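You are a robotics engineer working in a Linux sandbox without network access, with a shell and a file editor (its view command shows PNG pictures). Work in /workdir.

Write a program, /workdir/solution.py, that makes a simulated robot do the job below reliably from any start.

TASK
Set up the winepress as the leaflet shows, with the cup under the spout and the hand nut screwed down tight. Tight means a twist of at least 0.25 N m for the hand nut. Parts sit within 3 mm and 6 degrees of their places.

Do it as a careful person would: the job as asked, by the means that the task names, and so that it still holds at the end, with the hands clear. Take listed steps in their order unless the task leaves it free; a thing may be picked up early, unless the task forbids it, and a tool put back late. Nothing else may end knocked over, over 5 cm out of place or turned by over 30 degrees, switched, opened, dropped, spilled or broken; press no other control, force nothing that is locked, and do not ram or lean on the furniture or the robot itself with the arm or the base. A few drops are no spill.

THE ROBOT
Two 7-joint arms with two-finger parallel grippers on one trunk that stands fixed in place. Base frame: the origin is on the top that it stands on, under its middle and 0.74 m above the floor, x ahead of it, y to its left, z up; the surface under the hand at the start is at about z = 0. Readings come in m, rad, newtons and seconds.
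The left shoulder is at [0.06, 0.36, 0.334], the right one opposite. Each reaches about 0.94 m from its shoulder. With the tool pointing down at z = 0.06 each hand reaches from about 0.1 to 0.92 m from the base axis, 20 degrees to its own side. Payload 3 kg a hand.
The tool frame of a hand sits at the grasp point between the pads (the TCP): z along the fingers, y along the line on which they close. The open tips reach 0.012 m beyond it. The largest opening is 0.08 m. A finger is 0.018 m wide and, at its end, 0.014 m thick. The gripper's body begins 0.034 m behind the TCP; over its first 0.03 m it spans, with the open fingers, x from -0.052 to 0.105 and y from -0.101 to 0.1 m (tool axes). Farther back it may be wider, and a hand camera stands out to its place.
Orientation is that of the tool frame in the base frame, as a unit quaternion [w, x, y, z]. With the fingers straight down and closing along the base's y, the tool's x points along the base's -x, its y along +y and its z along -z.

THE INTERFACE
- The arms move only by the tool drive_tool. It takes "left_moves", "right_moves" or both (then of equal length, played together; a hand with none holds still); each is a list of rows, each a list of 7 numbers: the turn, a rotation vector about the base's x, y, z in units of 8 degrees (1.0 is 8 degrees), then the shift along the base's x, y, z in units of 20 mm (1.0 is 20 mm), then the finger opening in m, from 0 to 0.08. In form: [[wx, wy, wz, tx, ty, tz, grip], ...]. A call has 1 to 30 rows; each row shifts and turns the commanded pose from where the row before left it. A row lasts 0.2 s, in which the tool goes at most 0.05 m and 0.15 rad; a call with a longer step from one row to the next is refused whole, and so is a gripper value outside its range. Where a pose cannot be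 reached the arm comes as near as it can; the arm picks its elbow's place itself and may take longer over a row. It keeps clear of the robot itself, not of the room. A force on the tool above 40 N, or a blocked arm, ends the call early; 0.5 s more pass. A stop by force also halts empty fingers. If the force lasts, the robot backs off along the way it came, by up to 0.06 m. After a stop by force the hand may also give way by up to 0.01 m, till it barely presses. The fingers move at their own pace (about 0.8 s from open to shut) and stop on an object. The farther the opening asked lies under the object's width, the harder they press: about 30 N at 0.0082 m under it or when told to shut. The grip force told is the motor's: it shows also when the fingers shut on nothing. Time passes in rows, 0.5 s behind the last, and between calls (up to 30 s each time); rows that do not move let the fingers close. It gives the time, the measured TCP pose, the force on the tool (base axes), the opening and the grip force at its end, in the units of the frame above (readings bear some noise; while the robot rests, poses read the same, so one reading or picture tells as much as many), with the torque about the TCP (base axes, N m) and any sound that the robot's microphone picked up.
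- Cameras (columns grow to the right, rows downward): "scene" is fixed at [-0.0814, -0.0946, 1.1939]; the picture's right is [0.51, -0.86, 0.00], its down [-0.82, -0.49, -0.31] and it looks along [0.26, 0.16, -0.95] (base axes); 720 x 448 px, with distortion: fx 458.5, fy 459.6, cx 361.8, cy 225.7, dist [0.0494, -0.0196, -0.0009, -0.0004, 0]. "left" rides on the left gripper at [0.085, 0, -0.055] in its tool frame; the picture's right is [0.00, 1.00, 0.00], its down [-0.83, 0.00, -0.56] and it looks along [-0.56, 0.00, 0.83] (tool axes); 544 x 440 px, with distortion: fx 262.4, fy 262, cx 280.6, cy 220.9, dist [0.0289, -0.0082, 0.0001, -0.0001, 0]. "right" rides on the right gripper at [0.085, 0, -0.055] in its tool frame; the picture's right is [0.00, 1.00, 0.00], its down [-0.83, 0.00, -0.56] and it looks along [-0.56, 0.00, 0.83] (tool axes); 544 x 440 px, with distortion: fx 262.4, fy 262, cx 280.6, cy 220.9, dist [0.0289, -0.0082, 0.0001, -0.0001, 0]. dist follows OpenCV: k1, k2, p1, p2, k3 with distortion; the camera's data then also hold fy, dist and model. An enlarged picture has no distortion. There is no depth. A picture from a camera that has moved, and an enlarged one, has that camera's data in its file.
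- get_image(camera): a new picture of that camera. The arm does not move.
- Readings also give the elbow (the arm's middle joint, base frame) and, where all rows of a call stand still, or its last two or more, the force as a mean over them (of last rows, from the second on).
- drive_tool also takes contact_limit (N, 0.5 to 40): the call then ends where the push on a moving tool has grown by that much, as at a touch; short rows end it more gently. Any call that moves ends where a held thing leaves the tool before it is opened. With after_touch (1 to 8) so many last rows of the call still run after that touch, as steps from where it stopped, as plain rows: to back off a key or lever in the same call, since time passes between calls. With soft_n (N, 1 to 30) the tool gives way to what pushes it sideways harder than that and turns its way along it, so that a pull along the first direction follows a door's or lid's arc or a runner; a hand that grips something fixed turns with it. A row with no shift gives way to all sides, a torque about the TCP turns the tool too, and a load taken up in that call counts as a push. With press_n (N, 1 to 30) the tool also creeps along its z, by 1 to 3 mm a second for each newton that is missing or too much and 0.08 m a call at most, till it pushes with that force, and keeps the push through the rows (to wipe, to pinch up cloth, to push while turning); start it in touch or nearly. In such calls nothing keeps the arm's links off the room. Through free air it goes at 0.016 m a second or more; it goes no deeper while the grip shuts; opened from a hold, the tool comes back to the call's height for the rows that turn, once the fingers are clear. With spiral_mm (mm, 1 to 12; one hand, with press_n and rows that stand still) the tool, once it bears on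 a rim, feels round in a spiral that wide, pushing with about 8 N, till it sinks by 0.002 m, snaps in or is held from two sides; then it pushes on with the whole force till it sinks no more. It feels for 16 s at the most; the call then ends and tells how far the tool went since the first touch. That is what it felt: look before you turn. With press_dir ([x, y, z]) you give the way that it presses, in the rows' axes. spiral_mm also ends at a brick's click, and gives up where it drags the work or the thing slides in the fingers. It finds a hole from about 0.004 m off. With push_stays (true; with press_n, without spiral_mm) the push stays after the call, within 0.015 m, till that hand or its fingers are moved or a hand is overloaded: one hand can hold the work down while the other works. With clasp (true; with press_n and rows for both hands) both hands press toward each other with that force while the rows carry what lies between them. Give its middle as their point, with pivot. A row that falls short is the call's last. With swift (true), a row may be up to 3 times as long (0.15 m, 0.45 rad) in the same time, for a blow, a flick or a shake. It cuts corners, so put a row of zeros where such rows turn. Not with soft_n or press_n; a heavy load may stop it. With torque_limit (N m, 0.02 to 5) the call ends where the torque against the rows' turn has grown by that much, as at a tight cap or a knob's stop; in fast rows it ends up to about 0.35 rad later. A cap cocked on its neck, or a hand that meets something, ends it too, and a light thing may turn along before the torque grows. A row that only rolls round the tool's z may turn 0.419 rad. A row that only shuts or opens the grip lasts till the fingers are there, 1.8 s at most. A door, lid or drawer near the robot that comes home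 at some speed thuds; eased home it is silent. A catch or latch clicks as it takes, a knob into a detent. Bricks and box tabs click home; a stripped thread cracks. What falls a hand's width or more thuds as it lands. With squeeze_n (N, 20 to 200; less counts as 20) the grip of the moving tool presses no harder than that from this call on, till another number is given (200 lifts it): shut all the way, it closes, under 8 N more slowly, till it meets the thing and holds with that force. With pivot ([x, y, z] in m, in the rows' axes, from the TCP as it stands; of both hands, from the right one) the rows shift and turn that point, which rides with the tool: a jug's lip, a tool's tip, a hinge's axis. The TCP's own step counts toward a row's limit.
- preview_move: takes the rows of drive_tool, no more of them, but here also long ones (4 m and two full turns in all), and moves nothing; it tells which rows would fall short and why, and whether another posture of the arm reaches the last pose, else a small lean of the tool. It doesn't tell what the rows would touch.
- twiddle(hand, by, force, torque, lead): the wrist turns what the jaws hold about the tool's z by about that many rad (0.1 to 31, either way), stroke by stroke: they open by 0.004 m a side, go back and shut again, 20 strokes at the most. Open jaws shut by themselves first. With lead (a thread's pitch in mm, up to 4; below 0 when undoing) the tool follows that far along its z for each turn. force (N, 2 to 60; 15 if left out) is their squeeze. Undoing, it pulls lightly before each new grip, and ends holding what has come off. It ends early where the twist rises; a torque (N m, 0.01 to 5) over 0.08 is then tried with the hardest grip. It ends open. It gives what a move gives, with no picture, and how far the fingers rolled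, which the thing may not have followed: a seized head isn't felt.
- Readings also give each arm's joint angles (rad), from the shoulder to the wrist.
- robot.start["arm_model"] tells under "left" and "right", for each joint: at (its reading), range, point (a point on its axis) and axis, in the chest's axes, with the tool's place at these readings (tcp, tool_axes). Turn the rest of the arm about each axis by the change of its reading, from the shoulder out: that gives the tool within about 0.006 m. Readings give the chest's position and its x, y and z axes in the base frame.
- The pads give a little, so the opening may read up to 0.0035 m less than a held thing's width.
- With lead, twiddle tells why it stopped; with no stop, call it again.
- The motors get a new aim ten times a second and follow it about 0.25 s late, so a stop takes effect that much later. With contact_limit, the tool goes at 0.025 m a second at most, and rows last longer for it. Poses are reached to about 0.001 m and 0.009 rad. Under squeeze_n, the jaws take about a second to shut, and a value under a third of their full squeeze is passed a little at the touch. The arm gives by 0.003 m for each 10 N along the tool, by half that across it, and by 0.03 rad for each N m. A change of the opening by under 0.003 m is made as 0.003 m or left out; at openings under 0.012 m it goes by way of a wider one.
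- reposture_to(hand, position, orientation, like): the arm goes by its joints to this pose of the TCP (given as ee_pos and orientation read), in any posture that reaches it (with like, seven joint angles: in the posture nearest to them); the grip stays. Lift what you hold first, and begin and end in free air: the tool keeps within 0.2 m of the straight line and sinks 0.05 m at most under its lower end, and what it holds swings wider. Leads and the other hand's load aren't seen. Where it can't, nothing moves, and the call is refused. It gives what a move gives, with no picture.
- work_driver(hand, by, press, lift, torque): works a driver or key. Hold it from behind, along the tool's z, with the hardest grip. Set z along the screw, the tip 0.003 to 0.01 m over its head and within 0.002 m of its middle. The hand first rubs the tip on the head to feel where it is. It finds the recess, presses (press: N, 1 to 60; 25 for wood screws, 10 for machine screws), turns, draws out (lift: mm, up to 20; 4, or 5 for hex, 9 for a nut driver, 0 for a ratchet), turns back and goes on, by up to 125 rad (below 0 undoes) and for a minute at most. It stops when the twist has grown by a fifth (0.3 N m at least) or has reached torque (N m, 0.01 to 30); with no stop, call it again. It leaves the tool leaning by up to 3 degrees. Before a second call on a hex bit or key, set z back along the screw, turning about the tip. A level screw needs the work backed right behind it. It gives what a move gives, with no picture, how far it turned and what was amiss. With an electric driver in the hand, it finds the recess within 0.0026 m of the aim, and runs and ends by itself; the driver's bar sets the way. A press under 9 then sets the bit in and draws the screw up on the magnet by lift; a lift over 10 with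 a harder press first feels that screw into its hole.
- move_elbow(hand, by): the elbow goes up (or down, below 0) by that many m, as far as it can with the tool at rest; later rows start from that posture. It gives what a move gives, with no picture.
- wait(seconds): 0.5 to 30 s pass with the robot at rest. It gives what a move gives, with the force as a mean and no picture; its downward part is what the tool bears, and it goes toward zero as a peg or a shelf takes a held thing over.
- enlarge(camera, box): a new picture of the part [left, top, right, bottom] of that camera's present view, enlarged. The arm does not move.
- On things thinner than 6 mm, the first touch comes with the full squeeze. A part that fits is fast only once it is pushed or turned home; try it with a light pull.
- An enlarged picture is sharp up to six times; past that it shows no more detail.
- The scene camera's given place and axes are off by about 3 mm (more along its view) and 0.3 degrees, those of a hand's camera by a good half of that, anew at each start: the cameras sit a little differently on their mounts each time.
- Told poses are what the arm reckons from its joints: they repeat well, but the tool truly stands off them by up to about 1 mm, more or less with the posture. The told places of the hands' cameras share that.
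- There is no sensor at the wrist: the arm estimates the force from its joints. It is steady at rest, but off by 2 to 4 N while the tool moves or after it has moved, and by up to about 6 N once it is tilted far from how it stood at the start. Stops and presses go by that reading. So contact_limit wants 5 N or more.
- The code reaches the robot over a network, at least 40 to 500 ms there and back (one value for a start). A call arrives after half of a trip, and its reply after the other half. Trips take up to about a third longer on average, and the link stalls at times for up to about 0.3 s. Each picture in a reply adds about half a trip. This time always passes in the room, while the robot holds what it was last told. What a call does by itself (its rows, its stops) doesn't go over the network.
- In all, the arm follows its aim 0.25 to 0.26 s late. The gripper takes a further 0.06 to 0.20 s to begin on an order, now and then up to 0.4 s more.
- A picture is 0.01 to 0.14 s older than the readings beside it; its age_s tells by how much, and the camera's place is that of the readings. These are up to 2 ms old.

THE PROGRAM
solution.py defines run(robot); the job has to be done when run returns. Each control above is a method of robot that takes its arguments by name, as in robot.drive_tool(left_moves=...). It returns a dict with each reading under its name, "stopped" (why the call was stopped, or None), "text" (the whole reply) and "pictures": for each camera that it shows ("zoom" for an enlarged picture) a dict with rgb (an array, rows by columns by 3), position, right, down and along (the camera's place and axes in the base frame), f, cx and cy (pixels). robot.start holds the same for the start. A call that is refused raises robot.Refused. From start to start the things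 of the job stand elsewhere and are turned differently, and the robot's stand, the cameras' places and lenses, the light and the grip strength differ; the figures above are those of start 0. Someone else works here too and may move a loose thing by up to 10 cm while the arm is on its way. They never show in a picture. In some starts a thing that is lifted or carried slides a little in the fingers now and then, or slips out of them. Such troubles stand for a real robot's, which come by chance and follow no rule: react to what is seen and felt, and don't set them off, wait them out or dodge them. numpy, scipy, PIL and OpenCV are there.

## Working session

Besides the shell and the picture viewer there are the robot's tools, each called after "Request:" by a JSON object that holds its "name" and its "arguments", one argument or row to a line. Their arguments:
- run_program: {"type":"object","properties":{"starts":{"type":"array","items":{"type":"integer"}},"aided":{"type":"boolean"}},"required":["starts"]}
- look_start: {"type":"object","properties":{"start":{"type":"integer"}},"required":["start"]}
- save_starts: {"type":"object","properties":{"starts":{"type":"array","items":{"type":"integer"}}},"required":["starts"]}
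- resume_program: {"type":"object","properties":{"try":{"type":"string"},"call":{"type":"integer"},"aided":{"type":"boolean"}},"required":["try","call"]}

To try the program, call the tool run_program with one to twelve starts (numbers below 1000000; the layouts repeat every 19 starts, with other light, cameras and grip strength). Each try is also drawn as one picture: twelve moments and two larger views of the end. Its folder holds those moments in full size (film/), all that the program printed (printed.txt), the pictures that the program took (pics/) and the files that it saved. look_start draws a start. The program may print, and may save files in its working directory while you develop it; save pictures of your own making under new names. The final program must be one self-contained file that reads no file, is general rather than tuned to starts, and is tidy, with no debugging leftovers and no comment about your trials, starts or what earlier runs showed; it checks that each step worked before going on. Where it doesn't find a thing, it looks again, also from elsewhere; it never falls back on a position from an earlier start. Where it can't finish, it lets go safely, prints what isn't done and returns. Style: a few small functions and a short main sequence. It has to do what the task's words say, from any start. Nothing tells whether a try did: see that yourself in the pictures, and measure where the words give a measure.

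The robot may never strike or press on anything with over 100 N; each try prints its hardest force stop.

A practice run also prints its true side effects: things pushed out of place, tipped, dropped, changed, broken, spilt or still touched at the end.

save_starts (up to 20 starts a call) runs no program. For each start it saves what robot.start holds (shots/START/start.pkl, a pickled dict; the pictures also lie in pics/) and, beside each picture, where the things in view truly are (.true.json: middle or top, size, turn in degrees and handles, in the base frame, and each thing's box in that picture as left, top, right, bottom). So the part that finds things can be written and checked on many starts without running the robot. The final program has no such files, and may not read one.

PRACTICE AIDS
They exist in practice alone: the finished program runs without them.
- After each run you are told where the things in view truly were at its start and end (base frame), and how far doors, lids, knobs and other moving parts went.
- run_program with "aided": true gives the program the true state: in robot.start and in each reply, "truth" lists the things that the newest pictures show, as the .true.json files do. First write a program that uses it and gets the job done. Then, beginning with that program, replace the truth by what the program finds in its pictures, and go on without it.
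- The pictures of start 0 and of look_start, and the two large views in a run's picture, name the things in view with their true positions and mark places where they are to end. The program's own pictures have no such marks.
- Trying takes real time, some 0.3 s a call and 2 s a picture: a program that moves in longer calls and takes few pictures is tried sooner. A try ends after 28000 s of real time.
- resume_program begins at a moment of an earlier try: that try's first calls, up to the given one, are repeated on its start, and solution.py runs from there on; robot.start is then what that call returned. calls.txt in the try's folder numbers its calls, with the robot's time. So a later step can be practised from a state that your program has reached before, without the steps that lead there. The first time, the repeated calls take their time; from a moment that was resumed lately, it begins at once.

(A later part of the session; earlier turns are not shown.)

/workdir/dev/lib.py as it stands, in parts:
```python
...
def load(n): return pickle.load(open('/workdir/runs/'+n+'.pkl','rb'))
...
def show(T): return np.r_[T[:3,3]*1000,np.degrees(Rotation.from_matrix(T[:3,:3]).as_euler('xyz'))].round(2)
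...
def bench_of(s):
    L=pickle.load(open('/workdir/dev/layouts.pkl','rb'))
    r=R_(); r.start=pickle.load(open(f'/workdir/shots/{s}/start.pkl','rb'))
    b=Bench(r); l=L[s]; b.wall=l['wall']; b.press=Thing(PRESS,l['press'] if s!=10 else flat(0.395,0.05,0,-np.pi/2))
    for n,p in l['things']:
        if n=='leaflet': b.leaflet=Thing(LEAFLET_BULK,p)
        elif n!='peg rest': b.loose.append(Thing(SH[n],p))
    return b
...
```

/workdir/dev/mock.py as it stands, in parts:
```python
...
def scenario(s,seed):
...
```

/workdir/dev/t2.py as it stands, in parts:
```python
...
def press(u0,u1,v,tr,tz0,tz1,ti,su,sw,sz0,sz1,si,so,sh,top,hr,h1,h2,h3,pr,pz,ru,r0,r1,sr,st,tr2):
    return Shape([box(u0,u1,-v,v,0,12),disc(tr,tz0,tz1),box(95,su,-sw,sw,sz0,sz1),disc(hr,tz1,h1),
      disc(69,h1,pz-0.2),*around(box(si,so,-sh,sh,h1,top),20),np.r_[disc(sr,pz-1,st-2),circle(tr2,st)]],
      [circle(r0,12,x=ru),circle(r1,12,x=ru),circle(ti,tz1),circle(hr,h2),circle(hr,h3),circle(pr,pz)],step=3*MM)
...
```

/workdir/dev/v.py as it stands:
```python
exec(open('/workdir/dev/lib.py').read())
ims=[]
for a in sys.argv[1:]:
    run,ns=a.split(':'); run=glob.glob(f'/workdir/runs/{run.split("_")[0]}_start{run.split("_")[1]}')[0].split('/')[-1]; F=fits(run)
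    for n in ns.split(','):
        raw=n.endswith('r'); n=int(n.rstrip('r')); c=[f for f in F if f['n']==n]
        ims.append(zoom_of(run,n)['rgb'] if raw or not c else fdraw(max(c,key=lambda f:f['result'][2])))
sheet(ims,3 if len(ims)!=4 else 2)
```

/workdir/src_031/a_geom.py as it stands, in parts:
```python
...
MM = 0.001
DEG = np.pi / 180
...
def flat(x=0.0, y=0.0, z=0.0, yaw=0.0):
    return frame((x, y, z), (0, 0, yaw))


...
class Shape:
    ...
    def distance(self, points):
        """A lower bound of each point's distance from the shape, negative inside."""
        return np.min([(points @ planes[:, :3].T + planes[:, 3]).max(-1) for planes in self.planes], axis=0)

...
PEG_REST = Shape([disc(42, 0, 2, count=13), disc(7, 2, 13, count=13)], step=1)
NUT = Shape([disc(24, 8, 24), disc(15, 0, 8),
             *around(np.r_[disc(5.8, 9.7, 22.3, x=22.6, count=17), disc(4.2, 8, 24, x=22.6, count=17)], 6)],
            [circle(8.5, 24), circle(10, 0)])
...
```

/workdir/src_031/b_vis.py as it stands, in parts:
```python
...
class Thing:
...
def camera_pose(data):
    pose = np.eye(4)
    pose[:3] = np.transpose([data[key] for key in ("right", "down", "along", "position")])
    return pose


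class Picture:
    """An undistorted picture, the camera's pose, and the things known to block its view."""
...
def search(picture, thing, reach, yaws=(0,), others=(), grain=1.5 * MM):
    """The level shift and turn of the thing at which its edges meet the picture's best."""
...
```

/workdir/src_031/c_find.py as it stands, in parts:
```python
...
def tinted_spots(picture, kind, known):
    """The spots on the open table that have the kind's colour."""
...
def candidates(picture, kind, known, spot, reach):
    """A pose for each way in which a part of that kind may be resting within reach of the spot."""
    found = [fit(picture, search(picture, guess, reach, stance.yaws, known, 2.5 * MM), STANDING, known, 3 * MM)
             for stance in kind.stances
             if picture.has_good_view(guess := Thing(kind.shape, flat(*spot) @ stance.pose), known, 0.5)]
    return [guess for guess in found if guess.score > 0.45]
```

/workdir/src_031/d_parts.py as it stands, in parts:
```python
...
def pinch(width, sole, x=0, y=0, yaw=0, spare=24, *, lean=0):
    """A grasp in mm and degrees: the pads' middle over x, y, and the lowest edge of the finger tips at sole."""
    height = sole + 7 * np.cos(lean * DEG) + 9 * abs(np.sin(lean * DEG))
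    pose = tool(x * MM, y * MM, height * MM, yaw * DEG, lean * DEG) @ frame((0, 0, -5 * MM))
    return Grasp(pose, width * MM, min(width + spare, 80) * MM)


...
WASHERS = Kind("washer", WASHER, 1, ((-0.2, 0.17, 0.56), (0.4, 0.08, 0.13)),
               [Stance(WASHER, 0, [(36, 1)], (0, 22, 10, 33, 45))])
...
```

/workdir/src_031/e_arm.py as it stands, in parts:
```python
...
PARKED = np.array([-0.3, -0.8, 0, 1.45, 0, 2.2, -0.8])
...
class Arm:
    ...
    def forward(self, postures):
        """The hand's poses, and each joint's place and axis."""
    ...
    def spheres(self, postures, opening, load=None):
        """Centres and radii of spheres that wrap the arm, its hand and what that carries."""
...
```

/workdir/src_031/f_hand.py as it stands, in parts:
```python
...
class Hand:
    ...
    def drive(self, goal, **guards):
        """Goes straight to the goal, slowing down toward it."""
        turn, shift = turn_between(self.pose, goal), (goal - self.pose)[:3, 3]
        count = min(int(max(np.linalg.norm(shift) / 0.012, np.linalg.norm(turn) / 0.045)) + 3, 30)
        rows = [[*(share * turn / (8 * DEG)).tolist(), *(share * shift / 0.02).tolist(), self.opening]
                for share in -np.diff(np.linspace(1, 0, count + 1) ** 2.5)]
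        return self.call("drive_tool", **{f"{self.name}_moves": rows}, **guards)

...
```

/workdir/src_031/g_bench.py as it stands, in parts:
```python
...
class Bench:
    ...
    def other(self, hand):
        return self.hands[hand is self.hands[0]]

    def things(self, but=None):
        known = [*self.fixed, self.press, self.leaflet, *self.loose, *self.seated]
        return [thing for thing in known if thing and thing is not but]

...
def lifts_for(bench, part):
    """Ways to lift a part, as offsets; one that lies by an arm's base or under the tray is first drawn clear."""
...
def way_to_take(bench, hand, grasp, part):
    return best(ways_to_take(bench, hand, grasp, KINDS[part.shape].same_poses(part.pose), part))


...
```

```bash
cd /workdir && n=$(grep "SLIP" runs/032_start128/log.txt | tail -1 | awk '{print $1}'); awk -v a=$((n-12)) -v b=$((n+45)) '$1>=a && $1<=b' runs/032_start128/log.txt | grep -v -e " fit book" -e "fit look_at_load" | sed -e 's/  */ /g' -e 's/\[ /[/g' -e 's/drive_tool //' -e 's/ q \[[^]]*\]//' | cut -c1-170
```

```text
 263 428.3 . r reposture_to [586.2 -270.4 562.5 176.9 -1.7 -152.3] w25.5 F [-0.2 -0.9 -0.6] 
 264 430.4 . r reposture_to [571.6 17.5 87.4 -179.8 -22. -155.4] w25.5 F [0.4 -1.7 1.6] 
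 265 431.7 . r [0. 0. 0.] g60 [571.5 17.3 87.6 -179.8 -22. -155.4] w60.5 F [-0.7 -1.5 0.8] 
 267 432.8 fit straddle PLATE 0.97 [545.4 6.3 0.6 -0. -0. 18.2] moved [-0.2 -0.9 0.5] 
 268 435.2 . r [-9.5 -3.6 -22.9] g60 [563. 13.7 65.8 179.7 -22. -155.4] w60.5 F [-0.9 1.1 0.8] 
 269 437.9 . r [-15.9 -6.6 -42.2] g60 [546.7 7.5 23. -179.8 -22.1 -155.7] w60.5 F [-0.3 -0.6 2. ] 
 270 439.7 . r [0. 0. 0.] g0 [546.8 7.5 23.1 -179.8 -22.1 -155.7] w35.0 F [-0.5 -0.9 2. ] 
 271 443.2 . r [0.3 -0.3 60.5] g0 [546.9 6.6 83.9 -179.8 -22.1 -155.7] w34.8 F [0.1 -0.6 -2.7] 
 272 443.2 load [-8.6 -0.1 25.8 -180. 22.9 180. ] 
 272 443.2 > place pressure plate right 1.46
 273 445.8 . r reposture_to [546.3 5.6 312.2 -179.8 -22.1 -155.6] w34.8 F [0.3 0.9 -3.3] 
 275 450.2 SLIP reposture_to [396.8 51.8 312.9 -179.7 -22.9 -130. ] the pressure plate slipped in the right hand and fell
 275 450.2 ! place the pressure plate slipped in the right hand and fell
 275 450.2 > recover
 276 452.8 . r reposture_to [459.9 -238.1 621.3 179.4 -3.2 -140.7] w0.0 F [-0.1 0.5 -1.4] 
 277 455.4 . r reposture_to [195.7 -401.7 795.8 -167.8 11.6 -149.8] w0.0 F [1.3 0.2 -0.4] 
 278 458.7 . l reposture_to [426.6 27.9 407.4 -179.9 -33.9 140. ] w25.5 F [-1.1 -0.7 2.6] 
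 279 459.8 > scan left
 282 463.0 . l reposture_to [396.1 266.3 407.3 179.8 -33.8 160.1] w25.5 F [-2. -1.3 2.7] 
 283 464.1 > scan left
 285 464.1 > fetch pressure plate
 285 464.1 > shift_part
 285 464.1 > pick right 1.19
 286 468.4 . l reposture_to [195.1 401.2 795.9 167.9 11.6 150. ] w25.5 F [-0.3 0. 2.2] 
 286 468.4 ! pick no free route for the right arm
 286 468.4 ! shift_part no free route for the right arm
 286 468.4 ! fetch no free route for the right arm
 286 468.4 > recover
 286 468.4 > fetch pressure plate
 286 468.4 > shift_part
 286 468.4 > pick right 1.03
 286 468.4 ! pick no free route for the right arm
 286 468.4 ! shift_part no free route for the right arm
 286 468.4 ! fetch no free route for the right arm
 286 468.4 > recover
 286 468.4 > fetch pressure plate
 286 468.4 > shift_part
 286 468.4 > pick right 0.64
 287 474.9 . r reposture_to [650.9 -155.4 533.6 -163.7 -55.3 -58.1] w0.0 F [1.9 -0.6 -0.1] 
 288 478.2 . r reposture_to [30.1 186.5 81.9 -180. -33. 113.7] w0.0 F [0.9 0.7 -1. ] heard: thud
 289 479.7 . r [0. 0. 0.] g60 [30. 186. 81.9 -180. -33. 113.7] w59.5 F [1.3 1.1 -1.1] 
 291 480.8 fit straddle PLATE 0.99 [11.7 222.8 0.7 -0. -0. -54.4] moved [0.5 -0.3 0.7] 
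 292 483.1 . r [-7.3 11.4 -20.6] g60 [22.9 198.2 62.5 180. -33. 113.7] w59.5 F [-0.3 1.5 -1.1] 
 293 485.9 . r [-10.1 22.2 -38.3] g60 [12.5 220.2 24.3 179.8 -33. 113.8] w59.5 F [-0.1 -0.3 -2. ] 
 294 487.1 . r [0. 0. 0.] g0 [12.6 220.2 24.4 179.8 -33. 113.8] w35.5 F [-0.1 -0.3 -2. ] 
 295 490.5 . r [0.2 0.2 59.8] g0 [13. 220.6 84.1 -179.5 -33. 113.5] w35.5 F [0.9 1.1 -5.4] 
 296 490.5 load [-10.4 -0.2 21.4 180. 33.2 -180. ] 
 296 490.5 > set_down right
 296 490.5 ! set_down no free route for the right arm
 296 490.5 ! shift_part no free route for the right arm
 296 490.5 ! fetch no free route for the right arm
 296 490.5 > recover
 297 490.5 load [-10.4 -0.2 21.4 179.9 33.3 -180. ] 
 297 490.5 > place pressure plate right 0.90
 297 490.5 ! place no free route for the right arm
 297 490.5 > recover
 298 490.5 load [-10.4 -0.2 21.4 179.9 33.3 -180. ] 
 298 490.5 > place pressure plate right 0.77
 299 496.6 . r reposture_to [228.9 186.7 166.3 170.1 -24.7 88.4] w35.5 F [-1. 0. -4.5] 
 300 499.6 . r reposture_to [393.7 48.1 308.4 179.9 -33.4 50.1] w35.0 F [-0.5 0.7 -4.1] 
 302 500.8 load [-10.6 -0.2 22.1 -180. 33.2 -180. ] 
 303 503.3 . r [-0.5 -1.6 -31.8] g0 [393.1 47.2 277.5 -179.8 -32.9 49.7] w35.0 F [0.1 0.4 -4.7] 
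 304 503.3 load [-10.6 -0.2 22.1 -180. 33.2 -180. ] 
 305 503.3 fit look_at_press PRESS 0.75 [395.2 50.5 0.3 0. 0. -90.2] moved [-0.1 0.7 0.2] 
 306 505.2 . r [0.1 0.8 0.3] g0 [393.2 47.4 277.5 -180. -33.4 49.9] w35.0 F [0. -0.1 -4.7] 
 307 505.2 load [-10.6 -0.2 22.1 180. 33.3 -179.9] 
 308 505.2 fit look_at_press PRESS 0.75 [395.1 50.4 0.4 0. -0. -90.2] moved [-0.2 0.6 0.3] 
 309 509.2 . r [0. 0.7 -56.9] g0 [392.9 48.9 223.1 179.9 -33.2 49.9] w34.8 F [-0.1 -0.7 -4.1] STOP stopped in row 7 (right hand): the force on the tool changed by as much
 310 510.5 . r [0.2 -1. -2.5] g0 [393.6 47.5 222.8 179.7 -33.4 50.1] w34.8 F [0.9 0.4 3.3] 
 311 512.7 . r [0. 0. 0.] g47 [393.9 46.9 223.1 179.9 -33.2 49.7] w46.7 F [1.2 0.9 -0.2] 
 312 516.5 . r [-24.9 -29.2 58.6] g47 [368.4 18.2 278. 179.9 -33.2 49.7] w46.7 F [0.7 0.4 -2.1] 
 313 516.5 fit look_at_press PRESS 0.76 [395.1 50.5 0.5 -0.1 -0. -90.3] moved [-0.1 0.7 0.4] 
 314 516.5 fit check_seat PLATE 0.70 [397.2 50.5 196.6 -0.1 -0. -130.8] moved [0.3 -0. -1.8] 
 314 516.5 fit check_seat PLATE 0.28 [397.3 50.5 198.4 -0. -0.1 -132.4] moved [0.6 -0.1 -0.1] 
 314 516.5 fit check_seat PLATE 0.73 [397.2 50.5 196.4 -0. -0.1 -131.1] moved [-0.2 0.1 -2. ] 
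 314 516.5 fit check_seat PLATE 0.94 [396.6 50.5 196.8 4.7 4.8 -131.6] moved [-1.9 -0.1 -1.6] 
 314 516.5 ! place the pressure plate is 0.2 mm and 7 degrees off its seat
 314 516.5 > recover
 314 516.5 > fetch pressure plate
 314 516.5 > pick left 1.21
 315 520.1 . r reposture_to [512.6 -249.3 580.9 -157.5 -11.5 -56.8] w46.7 F [0.6 -0.4 -2.8] 
 316 522.5 . r reposture_to [194.8 -402. 796.2 -167.5 11.7 -150.1] w46.7 F [-0.1 0.1 -0.7] 
 317 525.5 . l reposture_to [414.1 52.6 288.5 -179.5 -15.2 -172. ] w25.5 F [-0.6 -0.5 4.1] 
 318 526.8 . l [0. 0. 0.] g48 [414.2 52.8 288.6 -179.5 -15.2 -172. ] w47.5 F [-0.6 -0.5 4.1] 
 320 528.0 fit straddle PLATE 0.54 [396.2 48.8 198.4 -0.5 -6.7 -0.1] moved [-0.4 0.3 -0.1] 
 320 528.0 fit straddle PLATE 0.91 [396.9 49.4 195.8 -0.5 -6.7 10.4] moved [0.7 0.3 -2.6] 
```

View /workdir/runs/032_start128/film.png

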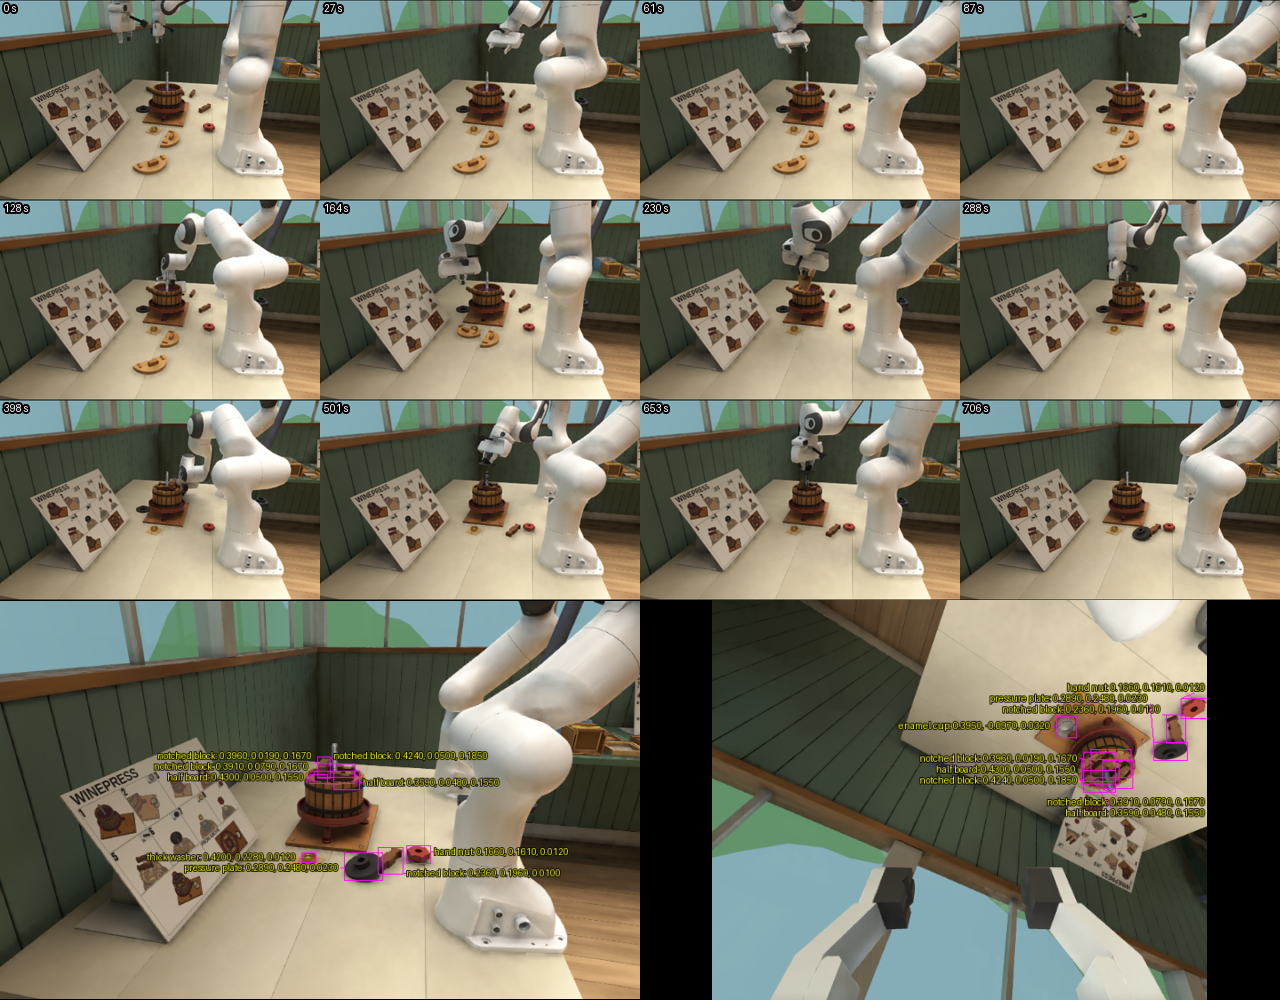

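```bash
cd /workdir && export OMP_NUM_THREADS=1 OPENBLAS_NUM_THREADS=1; grep enlarge runs/032_start128/calls.txt | awk '$1>=255 && $1<=306 {print $1}' | xargs; python dev/v.py 032_128:280r,281r,284r,305r; grep -n "heard" runs/032_start128/log.txt | sed -e 's/  */ /g' -e 's/ q \[[^]]*\]//' | cut -c1-170; awk '$1>=286 && $1<=288' runs/032_start128/log.txt | grep reposture | sed -e 's/  */ /g'
```

```text
255 256 260 261 267 272 280 281 284 285 291 296 297 298 302 304 305
451: 288 478.2 . r reposture_to [ 30.1 186.5 81.9 -180. -33. 113.7] w0.0 F [ 0.9 0.7 -1. ] heard: thud
 286 468.4 . l reposture_to [195.1 401.2 795.9 167.9 11.6 150. ] w25.5 F [-0.3 0. 2.2] q [-0.31 -0.8 0. 1.45 0.01 2.2 -0.81] 
 287 474.9 . r reposture_to [ 650.9 -155.4 533.6 -163.7 -55.3 -58.1] w0.0 F [ 1.9 -0.6 -0.1] q [ 0.14 -0.02 0.4 1.82 -1.02 1.15 -1.38] 
 288 478.2 . r reposture_to [ 30.1 186.5 81.9 -180. -33. 113.7] w0.0 F [ 0.9 0.7 -1. ] q [ 0.62 0.74 0.77 2.19 -2.06 0.08 -1.94] heard: thud
```

View /workdir/my/m.png

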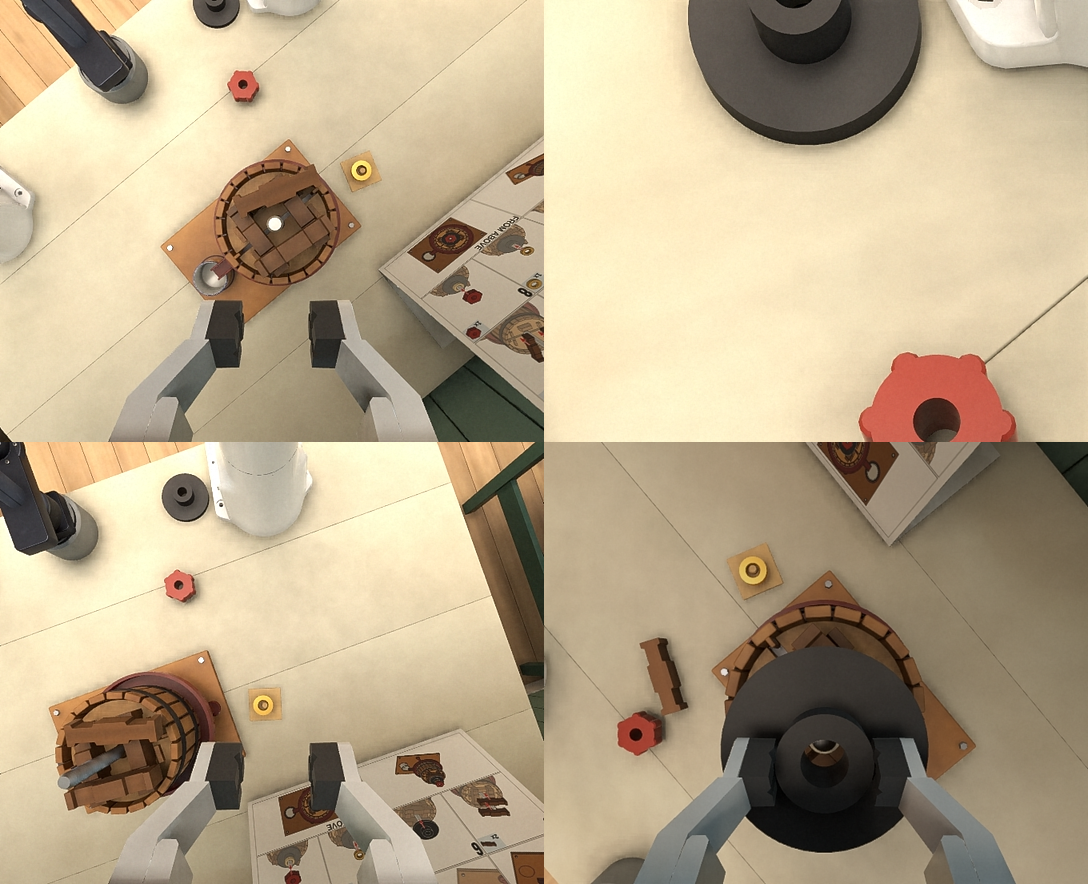

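```bash
cd /workdir && cat > dev/t53.py <<'EOF'
import glob,re,sys,numpy as np
out=[]
for r in sorted(glob.glob('/workdir/runs/0*_start*')):
    try: L=open(r+'/log.txt').read().split('\n')
    except OSError: continue
    if any('DROP' in l for l in L): continue
    P=[np.array(re.search(r'\[([^]]*)\]',l).group(1).split(),float) for l in L if l.split()[2:3]==['press']]
    if not P: continue
    for l in L:
        if ('SLIP' in l or 'REFUSED' in l) and 'fell' in l and (m:=re.search(r'\[([^]]*)\]',l)):
            p=np.array(m.group(1).split(),float); out.append((round(float(np.linalg.norm((p-P[0])[:2]))),int(p[2]),l.split('the ')[-2][:6] if 'the ' in l else '',r.split('/')[-1].replace('start','')))
print(len(out)); print(' '.join(f'{d}/{z}:{n.strip()}' for d,z,n,r in sorted(out)))
EOF
python dev/t53.py; grep -n -e "! " runs/032_start126/log.txt | grep -v -e fetch -e shift_part | cut -c1-100; n=$(grep -m1 "stopped 45" runs/032_start126/log.txt | awk '{print $1}'); awk -v a=$((n-9)) -v b=$((n+28)) '$1>=a && $1<=b' runs/032_start126/log.txt | grep -v -e " fit book" -e "fit look_at_load" | sed -e 's/  */ /g' -e 's/\[ /[/g' -e 's/drive_tool //' -e 's/stopped in row.*/touch/' | cut -c1-190
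```

```text
26
3/312:pressu 148/259:washer 156/222:half b 158/51:washer 159/284:pressu 162/177:block 197/129:hand n 201/210:block 205/78:pressu 217/303:half b 225/54:block 227/149:hand n 233/245:block 240/87:cup sl 262/61:half b 262/90:half b 277/58:half b 293/155:half b 294/48:block 298/112:block 307/72:block 308/126:hand n 314/80:washer 357/79:hand n 429/127:block 483/87:block
154: 104  168.6      ! pick no free route for the right arm
167: 111  184.7      ! pick the right hand stopped 45 mm short
195: 133  227.5      ! pick the right hand stopped 39 mm short
218: 141  238.6     ! look_at_load the half board does not show in the hand
331: 218  367.9    ! place the block slipped in the left hand and fell
583: 372  615.1     ! pick reposture_to was refused: it found no way there; nothing moved
589: 372  615.1     ! pick reposture_to was refused: it found no way there; nothing moved
595: 372  615.1     ! pick reposture_to was refused: it found no way there; nothing moved
601: 372  615.1     ! pick reposture_to was refused: it found no way there; nothing moved
621: 385  642.4    ! place the hand nut slipped in the left hand and fell
 102 159.5 fit check_seat HALF_BOARD 0.97 [395.4 149.2 138.8 -0.4 0.1 89.5] moved [-0.2 0.3 -1.1] 
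 102 159.5 > fetch half boards
 102 159.5 > shift_part
 102 159.5 > pick right 1.15
 103 166.6 . l reposture_to [195. 402.1 795.9 167.7 11.6 150. ] w17.5 F [1.1 0.2 0.3] q [-0.33 -0.8 0. 1.45 0.01 2.2 -0.82] 
 104 168.6 . r [0. 0. 0.] g38 [194.5 -401.3 795.7 -168.1 11.6 -150.2] w38.1 F [1.6 -0.4 1.1] q [-0.31 -0.8 0. 1.45 0.01 2.2 -0.81] 
 104 168.6 ! pick no free route for the right arm
 104 168.6 ! shift_part no free route for the right arm
 104 168.6 ! fetch no free route for the right arm
 104 168.6 > recover
 104 168.6 > fetch half boards
 104 168.6 > shift_part
 104 168.6 > pick right 1.03
 105 174.5 . r reposture_to [520.9 -93.5 550.6 -177.3 2.5 -168. ] w38.1 F [0.3 0.8 1.8] q [0.1 -0.08 0.42 1.6 -0.02 1.59 0.31] 
 106 177.7 . r reposture_to [213. 270.5 200.4 -180. -21.9 172.8] w38.1 F [1. 1.5 -2.1] q [0.59 0.63 0.77 1.75 -0.06 0.98 1.43] 
 107 178.8 . r reposture_to [213.8 271. 95.4 180. -21.9 172.9] w38.1 F [4.4 0.8 -0.2] q [0.67 0.8 0.67 1.76 -0.12 0.81 1.41] 
 109 180.0 fit straddle HALF_BOARD 0.93 [185.7 306.4 -0.1 -0. 0. 173.1] moved [-0.1 0.3 -0.1] 
 110 183.8 . r [-13.2 -0.1 -24.5] g38 [200. 271. 71.8 -180. -21.8 172.9] w38.1 F [3.8 -0.6 -0.6] q [0.25 1.5 1.34 1.69 -1.16 1.18 1.93] 
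 111 184.7 . r [-16.5 1.9 -41.9] g38 [200. 271. 71.7 -180. -21.8 172.9] w38.1 F [3.8 -0.4 -0.7] q [0.25 1.5 1.34 1.69 -1.16 1.18 1.93] right hand out of reach, approached as far as the arm c
 111 184.7 ! pick the right hand stopped 45 mm short
 111 184.7 ! shift_part the right hand stopped 45 mm short
 111 184.7 ! fetch the right hand stopped 45 mm short
 111 184.7 > recover
 112 186.0 . r [0. 0. 0.1] g38 [199.9 270.9 71.5 -179.8 -21.9 173.2] w38.1 F [1.1 -0.3 0.8] q [0.26 1.49 1.33 1.68 -1.14 1.17 1.92] 
 113 188.1 . r [13.6 0.1 24.6] g38 [213.4 271.2 96.4 -180. -21.9 172.7] w38.1 F [0.1 -0.3 1.1] q [0.25 1.4 1.31 1.68 -1.04 1.15 1.89] 
 114 191.0 . r reposture_to [213.8 271. 449.7 -180. -21.9 172.6] w38.1 F [1.2 -0.1 -0.1] q [0.33 0.78 1.41 1.32 -0.39 1.57 1.75] 
 115 193.6 . r reposture_to [466.9 -55.5 585.3 -165.4 -1.1 -169. ] w38.1 F [2.2 1. 1.9] q [-0. 0.01 0.75 1.39 -0.23 1.89 0.5 ] 
 116 196.2 . r reposture_to [194.9 -401.1 795.3 -167.6 11.6 -149.9] w38.1 F [0.9 0.2 -0.1] q [-0.31 -0.81 0. 1.46 0.01 2.2 -0.81] 
 117 198.9 . l reposture_to [214.6 249.5 406.5 180. -33.9 140.3] w17.5 F [-0.6 -0.4 0.2] q [0.62 -0.77 0.02 2.53 -0.02 1.97 -0.06] 
 118 200.1 > scan left
 120 200.1 > fetch half boards
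 120 200.1 > shift_part
 120 200.1 > pick right 0.86
 121 208.3 . l reposture_to [195.1 401.8 795.9 168.1 11.5 150.2] w17.5 F [0.9 -0.4 0.7] q [-0.32 -0.8 0. 1.45 0.01 2.2 -0.81] 
 122 211.2 . r reposture_to [476.5 -89.2 601.1 -178.1 -1.4 -77. ] w38.1 F [2.3 1. -0.7] q [0.1 -0.15 0.43 1.53 0.03 1.72 -1.26] 
 123 213.1 . r reposture_to [216. 270.1 329.1 180. 24.9 -7. ] w38.1 F [2.5 2. -0.5] q [0.52 0.51 0.86 1.6 0.05 1.25 -1.72] 
 124 214.6 . r reposture_to [216.3 271. 93.3 -179.9 25.2 -7. ] w38.1 F [1.6 1.5 -1.8] q [0.64 0.83 0.68 1.74 -0.08 0.83 -1.78] 
 126 215.8 fit straddle HALF_BOARD 0.93 [183.8 307.7 0. -0. -0. 173.1] moved [-0.2 0. 0. ] 
 127 218.3 . r [-15.1 0.7 -23. ] g38 [201.4 270.9 71.3 -179.9 25.1 -7. ] w38.1 F [2.5 0.8 -0.8] q [0.67 0.86 0.67 1.75 -0.1 0.78 -1.77] 
 128 221.1 . r [-19.5 3.3 -41.1] g38 [181.9 275. 30. 179.8 24.9 -6.8] w38.1 F [2.2 0.7 0.8] q [0.72 0.94 0.64 1.73 -0.13 0.72 -1.75] 
 129 222.3 . r [0. 0. 0.] g0 [181.9 274.9 29.8 179.8 24.9 -6.8] w13.4 F [2.1 0.4 1. ] q [0.73 0.94 0.64 1.73 -0.13 0.72 -1.75] 
 130 224.1 . r [0. -0.7 60.3] g0 [181.1 274. 45.3 179.8 24.9 -6.8] w13.4 F [1.2 1. -1.4] q [0.71 0.91 0.65 1.75 -0.12 0.73 -1.74] STOP touch
 131 225.2 . r [0.8 0.2 44.8] g0 [181.6 274.1 47.5 179.8 24.9 -6.8] w13.4 F [2.3 0.7 -0.8] q [0.71 0.91 0.66 1.75 -0.12 0.74 -1.74] STOP touch
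 132 226.4 . r [0.3 0.1 42.6] g0 [181.6 274.9 49.4 179.8 24.9 -6.8] w13.4 F [1.1 1.6 -0.7] q [0.71 0.9 0.66 1.75 -0.12 0.74 -1.74] STOP touch
 133 227.5 . r [0.3 -0.7 40.7] g0 [181.1 274.5 50.7 179.8 24.9 -6.8] w13.4 F [0.3 0.4 -1.6] q [0.7 0.9 0.66 1.75 -0.12 0.74 -1.74] STOP touch
 133 227.5 ! pick the right hand stopped 39 mm short
 133 227.5 ! shift_part the right hand stopped 39 mm short
 133 227.5 ! fetch the right hand stopped 39 mm short
 133 227.5 > recover
 134 228.6 . r [0.8 -0.3 39.4] g0 [181.1 274.8 51.1 179.8 24.9 -6.8] w13.4 F [1.9 0.9 -1.7] q [0.7 0.9 0.66 1.75 -0.12 0.74 -1.74] STOP touch
 135 228.6 load [14.5 -33.8 26.5 -179.5 -32.8 -179.8] 
 135 228.6 > set_down right
 136 232.5 . r reposture_to [210.8 269.9 113.9 179.8 25. -6.9] w13.8 F [2.6 1.6 -2.3] q [0.62 0.79 0.72 1.75 -0.09 0.86 -1.76] 
 137 233.6 . r reposture_to [182.6 273.2 199.7 179.5 24.5 -7.2] w13.9 F [5.1 0.9 -3.4] q [0.59 0.64 0.81 1.77 -0.03 0.97 -1.7 ] 
 138 235.9 . r reposture_to [427.8 191.7 329.8 175.4 28. -36.1] w13.6 F [1.9 1.7 -1.2] q [0.54 0.46 0.39 1.5 0.32 1.33 -1.72] 
 139 237.4 . r reposture_to [641.1 49.2 89.4 -179.3 32.7 -59.5] w13.6 F [-0.3 0.3 -0.4] q [0.44 0.84 0.08 1.49 0.65 0.94 -2.02] 
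```

```bash
cd /workdir && export OMP_NUM_THREADS=1 OPENBLAS_NUM_THREADS=1; grep -e " press \[" -e " wall " runs/032_start128/log.txt | sed 's/  */ /g'; cat > dev/t52.py <<'EOF'
import sys; A=sys.argv[1:]; sys.argv=sys.argv[:1]
exec(open('/workdir/dev/lib.py').read()); _locate=locate
exec(open('/workdir/dev/mock.py').read())
b=scenario(128%19,0); b.press.pose=flat(0.3952,0.0502,0,-90.1*DEG)
def P(n):
    d=json.load(open(f'/workdir/runs/031_start128/pics/{n}_zoom.json')); d['rgb']=np.array(Image.open(f'/workdir/runs/031_start128/pics/{n}_zoom.png').convert('RGB'))
    return Picture(d,camera_pose(d))
b.loose=[q for q in b.loose if q.shape is NUT]; b.fixed.append(Thing(PEG_REST,flat(0.422,0.231)))
wide=P(509); sp=tinted_spots(wide,WASHERS,b.things()); print(sp)
g=candidates(wide,WASHERS,b.things(),sp[0],0.02); print([(show(x.pose),x.score) for x in g])
w=_locate(P(510),g,5*MM,5*DEG,b.things()); print(show(w.pose),w.score)
b.loose.append(w)
for lean in (0,10,22,33,45,60,-12,-18,-25,-33):
    g=pinch(36,1,lean=lean); print(lean,[round(float(way_to_take(b,h,g,w).comfort),2) for h in b.hands])
print(lifts_for(b,w))
EOF
python dev/t52.py
cat > dev/t54.py <<'EOF'
import glob,re,sys,numpy as np
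for r in sorted(glob.glob('/workdir/runs/0[123]*_start*')):
    try: L=open(r+'/log.txt').read().split('\n')
    except OSError: continue
    last={}; 
    for l in L:
        w=l.split()
        if w[2:3]==['.'] and (m:=re.search(r' q \[([^]]*)\]',l)):
            q=np.array(m.group(1).split(),float); B=re.findall(r'\[([^]]*)\]',l)
            if w[4]=='drive_tool' and w[3] in last and (abs(q-last[w[3]])[[0,2]].max()>0.45 or 'out of reach' in l): print(r.split('/')[-1],w[0],w[3],np.array(B[1].split(),float).round(),(q-last[w[3]]).round(1),'OOR' if 'out of reach' in l else '')
            last[w[3]]=q
EOF
python dev/t54.py | cut -c1-170; awk '$1>=371 && $1<=378' runs/032_start126/log.txt | grep -e "\. [lr] " -e "> pick" | sed -e 's/  */ /g' -e 's/\[ /[/g' | cut -c1-170
```

```text
 11 16.1 wall [828. 0. 0. 0. 0. 0.] press [394.4 50.3 0. -0. -0. -90.1] 0.88 leaflet [684.7 342.9 0.1 -0. 0. -91. ] 0.72
 42 65.8 press [395.2 49.8 0. -0. -0. -90.2] [ 1.7 -1.9 0.1 0. 0.1 -0.1] [-0.1 0. 0.6 -0.2 -0. 0.1]
[[0.504 0.148]]
[(array([495.28, 145.36,  -0.  ,   0.  ,   0.  ,   4.05]), np.float64(1.0))]
[496.02 146.14   0.03  -0.01  -0.     2.  ] 0.9661016949152542
0 [-inf, -inf]
10 [-inf, -inf]
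22 [-inf, -inf]
33 [-inf, -inf]
45 [-inf, -inf]
60 [-inf, -inf]
-12 [-inf, -inf]
-18 [-inf, -inf]
-25 [-inf, -inf]
-33 [-inf, -inf]
[[array([0.  , 0.  , 0.06])]]
019_start47 153 l [ 371. -235.   91. -158.  -31.   62.] [ 0.   0.2 -0.  -0.2  0.   0.2 -0. ] OOR
020_start5 76 l [590. 394.  89. 180. -62.  91.] [-0.5  0.2  0.   0.5 -0.7 -0.5  1.4] 
020_start5 108 l [594. 532. 241. 163.  -0. 106.] [-0.5 -0.5  0.   0.3  1.2 -0.8 -1.1] 
028_start122 121 r [226. 256.  56. 180.  25.  46.] [-0.7  0.4  1.1 -0.  -1.   0.3  0.5] OOR
028_start122 122 r [226. 256.  56. 180.  25.  46.] [0. 0. 0. 0. 0. 0. 0.] OOR
029_start1 146 r [ 461. -146.  114.  180.  -22.   50.] [-0.6 -0.2  0.5  0.1 -0.2  0.2  0.1] 
030_start0 350 r [ 312. -106.  116. -180.    0.  -68.] [ 0.4 -0.1 -0.5  0.1 -0.3  0.1  0.2] 
032_start126 110 r [ 200.  271.   72. -180.  -22.  173.] [-0.4  0.7  0.7 -0.1 -1.   0.4  0.5] 
032_start126 111 r [ 200.  271.   72. -180.  -22.  173.] [0. 0. 0. 0. 0. 0. 0.] OOR
 371 611.9 . l reposture_to [194.4 401.9 795.9 167.7 11.8 150.1] w62.9 F [0.6 -0.5 -0.1] q [-0.31 -0.81 0. 1.46 0.01 2.2 -0.81] 
 372 615.1 . r reposture_to [598.3 -76.7 609.8 -171.9 1.9 -75.4] w25.3 F [-0.1 -1.4 0.5] q [0.47 0.18 0.01 1.15 -0. 1.67 -1.34] 
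 372 615.1 > pick right 1.65
 372 615.1 > pick right 1.53
 372 615.1 > pick right 1.40
 372 615.1 > pick left 1.07
 373 620.5 . r reposture_to [196.1 -401.9 796.2 -167.8 11.7 -149.9] w25.3 F [1.5 0.2 1.3] q [-0.31 -0.8 0. 1.45 0.01 2.2 -0.81] 
 374 622.5 . l reposture_to [464.8 458.7 456.8 178.9 -3.5 167.6] w62.9 F [1. -1.7 1.1] q [-0.24 -0.42 0.01 2.18 -0.04 1.44 -0.43] 
 375 624.6 . l reposture_to [317.6 399.6 84.3 180. -21.9 -179.9] w62.9 F [0.1 -2. -1.2] q [-0.21 -0.05 0.08 2.9 -0.07 0.67 -0.07] 
 376 625.7 . l drive_tool [0. 0. 0.] g74 [317.7 399.6 84.3 -179.9 -21.9 180. ] w74.0 F [0.1 -2. -1.1] q [-0.21 -0.05 0.08 2.9 -0.07 0.67 -0.07] 
```

```bash
cd /workdir && export OMP_NUM_THREADS=1 OPENBLAS_NUM_THREADS=1; cat > dev/t55.py <<'EOF'
exec(open('/workdir/dev/lib.py').read())
import re
b=bench_of(0); H={'l':b.hands[0],'r':b.hands[1]}
def gaps(h,q,w,qo):
    c,r=H[h].arm.spheres(q[None],w); c=c[0]; o=b.other(H[h]); co,ro=o.arm.spheres(qo[None],0.08)
    arm=(np.linalg.norm(c[:,None]-co[0],axis=-1)-r[:,None]-ro)
    base=b.fixed[1+(h=='l')].distance(c)-r; own=b.fixed[1+(h=='r')].distance(c[:34])-r[:34]; pole=b.fixed[0].distance(c)-r
    return [(round(x.min()*1000),int(np.unravel_index(x.argmin(),x.shape)[0])) for x in (arm,base,own,pole)]
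print('refused wp',gaps('r',np.array([1.24,1.16,0,0.85,0,1.14,-1.88]),0.025,PARKED),show(H['r'].arm.forward(np.array([[1.24,1.16,0,0.85,0,1.14,-1.88]]))[0][0]))
R=[]
for r in sorted(glob.glob('/workdir/runs/0[23][0289]_start*')):
    last={'l':PARKED,'r':PARKED}
    for l in open(r+'/log.txt'):
        w=l.split()
        if w[2:3]==['.'] and (m:=re.search(r' q \[([^]]*)\]',l)):
            q=np.array(m.group(1).split(),float); h=w[3]
            bad=w[4]=='drive_tool' and abs(q-last[h])[[0,2]].max()>0.4
            if int(w[0])>12: R.append((r.split('/')[-1].replace('start',''),int(w[0]),h,w[4][:5],bad,gaps(h,q,float(re.search(r' w([-0-9.]+) ',l).group(1))/1000,last['lr'[h=='l']])))
            last[h]=q
for k,n in enumerate(('arm','base','own','pole')):
    print(n,' '.join(f'{x[0]}:{x[1]}{x[3][0]}{"!"*int(x[4])}={x[5][k][0]}@{x[5][k][1]}' for x in sorted(R,key=lambda x:x[5][k][0])[:22]))
for x in R:
    if x[4]: print(x)
EOF
python dev/t55.py
```

```text
refused wp [(269, 39), (39, 42), (525, 16), (89, 38)] [316.96 388.81  88.33 179.53   0.15  -1.23]
arm 029_1:14r=103@44 030_0:368r=103@44 028_117:322r=105@44 030_6:362r=105@44 030_6:424r=105@44 029_0:117r=106@44 029_0:232r=106@44 029_0:355r=106@44 029_2:244r=106@44 029_3:113r=106@44 029_3:286r=106@44 030_4:385r=106@44 030_6:115r=106@44 029_1:164r=107@44 029_2:117r=107@44 030_0:235r=108@44 029_2:387r=109@44 029_3:255r=109@44 030_4:111r=109@44 030_4:236r=109@44 030_6:238r=109@44 032_127:58r=109@44
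base 020_0:166d=2@44 020_0:167d=2@44 022_110:191d=2@35 022_110:194d=2@35 020_0:168d=4@44 032_128:293d=5@26 022_107:115d=6@44 032_126:129d=6@44 022_110:192d=7@35 022_110:193d=7@35 032_126:131d=7@44 032_126:132d=7@44 022_107:114d=9@44 022_110:188r=9@23 032_126:137r=10@44 032_128:294d=10@26 032_126:128d=11@44 032_126:130d=11@44 022_110:196r=12@44 028_123:191r=13@24 032_126:133d=13@44 032_126:134d=13@44
own 022_110:219d=15@30 022_110:220d=22@30 022_107:309d=30@26 032_126:360d=32@26 022_107:308d=34@26 020_12:181d=35@26 032_126:359d=36@26 020_12:180d=37@26 020_5:86r=39@16 028_118:399d=47@26 020_12:182d=49@26 022_107:310d=50@26 028_116:229d=50@20 028_116:230d=50@20 022_110:218d=51@30 022_110:221d=51@31 030_4:339d=51@26 032_126:361d=51@26 028_118:400d=53@26 032_126:117r=55@0 030_4:340d=58@26 028_118:401d=64@26
pole 022_108:268d=5@44 032_127:259d=7@44 022_108:266d=8@0 032_127:257d=8@18 032_127:258d=8@18 022_108:267d=9@0 028_120:276d=10@16 028_120:277d=10@16 022_107:231r=11@0 020_12:78d=12@23 022_107:235d=12@0 022_107:236d=12@0 022_107:237d=12@0 032_126:282d=12@0 032_126:283d=12@0 032_126:284d=12@0 022_108:265d=13@0 028_122:250d=13@44 028_123:66d=13@16 022_107:232d=14@0 022_109:171d=14@0 022_109:175d=14@0
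('020_5', 76, 'l', 'drive', np.True_, [(513, 36), (407, 44), (346, 0), (313, 40)])
('020_5', 108, 'l', 'drive', np.True_, [(509, 34), (508, 36), (362, 25), (324, 34)])
('028_116', 232, 'r', 'drive', np.True_, [(390, 34), (369, 38), (94, 20), (210, 34)])
('028_122', 121, 'r', 'drive', np.True_, [(328, 44), (39, 0), (432, 16), (145, 44)])
('029_1', 144, 'r', 'drive', np.True_, [(483, 38), (305, 0), (263, 25), (190, 44)])
('029_1', 146, 'r', 'drive', np.True_, [(506, 38), (322, 0), (245, 25), (175, 44)])
('030_0', 350, 'r', 'drive', np.True_, [(271, 39), (212, 44), (106, 17), (87, 39)])
('032_126', 110, 'r', 'drive', np.True_, [(340, 44), (34, 20), (398, 1), (98, 44)])
```

```bash
cd /workdir && sed -n 105,111p runs/032_start126/calls.txt; cat > solution.py <<'EOF'
import time
def run(robot):
    for shift in ((-13.2, -0.1, -24.5), (-29.7, 1.8, -66.4), (0, 0, 30)):
        r = robot.preview_move(right_moves=[[0, 0, 0, *[s / 20 for s in shift], 0.038]])
        print(sorted(r), repr(r["text"][:700]), r.get("stopped"))
EOF
```

```text
105 174.5 s reposture_to
106 177.7 s reposture_to
107 178.8 s reposture_to
108 180.0 s wait
109 180.2 s enlarge
110 183.8 s drive_tool
111 184.7 s drive_tool
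```

Request:
{"name": "resume_program", "arguments": {
  "try": "032_start126",
  "call": 109
}}

```text
start 126: the program ran to its end; ended at 181 s after 3 calls; force stops 0; side effects: none; picture: runs/033_start126/film.png
truly, at the start (base frame, m): half board middle [0.181, 0.273, 0.015], turned 173.0 degrees; notched block middle [0.182, 0.097, 0.013], turned 92.0 degrees; notched block middle [0.239, -0.013, 0.013], turned -106.0 degrees; half board middle [0.359, 0.455, 0.015], turned -84.0 degrees; notched block middle [0.42, -0.269, 0.013], turned 91.0 degrees; notched block middle [0.403, -0.122, 0.013], turned -131.0 degrees; pressure plate middle [0.486, 0.583, 0.011], turned 136.0 degrees; thick washer middle [0.457, 0.395, 0.012], turned -102.0 degrees; enamel cup middle [0.186, -0.142, 0.02], turned 0.0 degrees; hand nut middle [0.139, 0.498, 0.012], turned 68.0 degrees; leaflet middle [0.673, 0.406, 0.133], turned -94.0 degrees; peg rest middle [0.457, 0.395, 0.007], turned -102.0 degrees
truly, at the end (base frame, m): half board middle [0.181, 0.273, 0.015], turned 173.0 degrees; notched block middle [0.182, 0.097, 0.013], turned 92.0 degrees; notched block middle [0.239, -0.013, 0.013], turned -106.0 degrees; half board middle [0.359, 0.15, 0.155], turned 90.0 degrees; notched block middle [0.42, -0.269, 0.013], turned 91.0 degrees; pressure plate middle [0.486, 0.583, 0.011], turned 136.0 degrees; thick washer middle [0.457, 0.395, 0.012], turned -102.0 degrees; hand nut middle [0.139, 0.498, 0.012], turned 68.0 degrees; peg rest middle [0.457, 0.395, 0.007], turned -102.0 degrees
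['every row is in reach', 'pictures', 'stopped', 'text'] 'every row is in reach' None
['pictures', 'right hand would fall short', 'stopped', 'text'] "right hand would fall short: row 1 (row 1: the arm would meet the robot's body; short by 0.047 m and 0.0 rad; no clear posture reaches the last pose from here; it does with the tool turned by [0.035, 0.262, 0.0] rad about the base axes)" None
['every row is in reach', 'pictures', 'stopped', 'text'] 'every row is in reach' None
```

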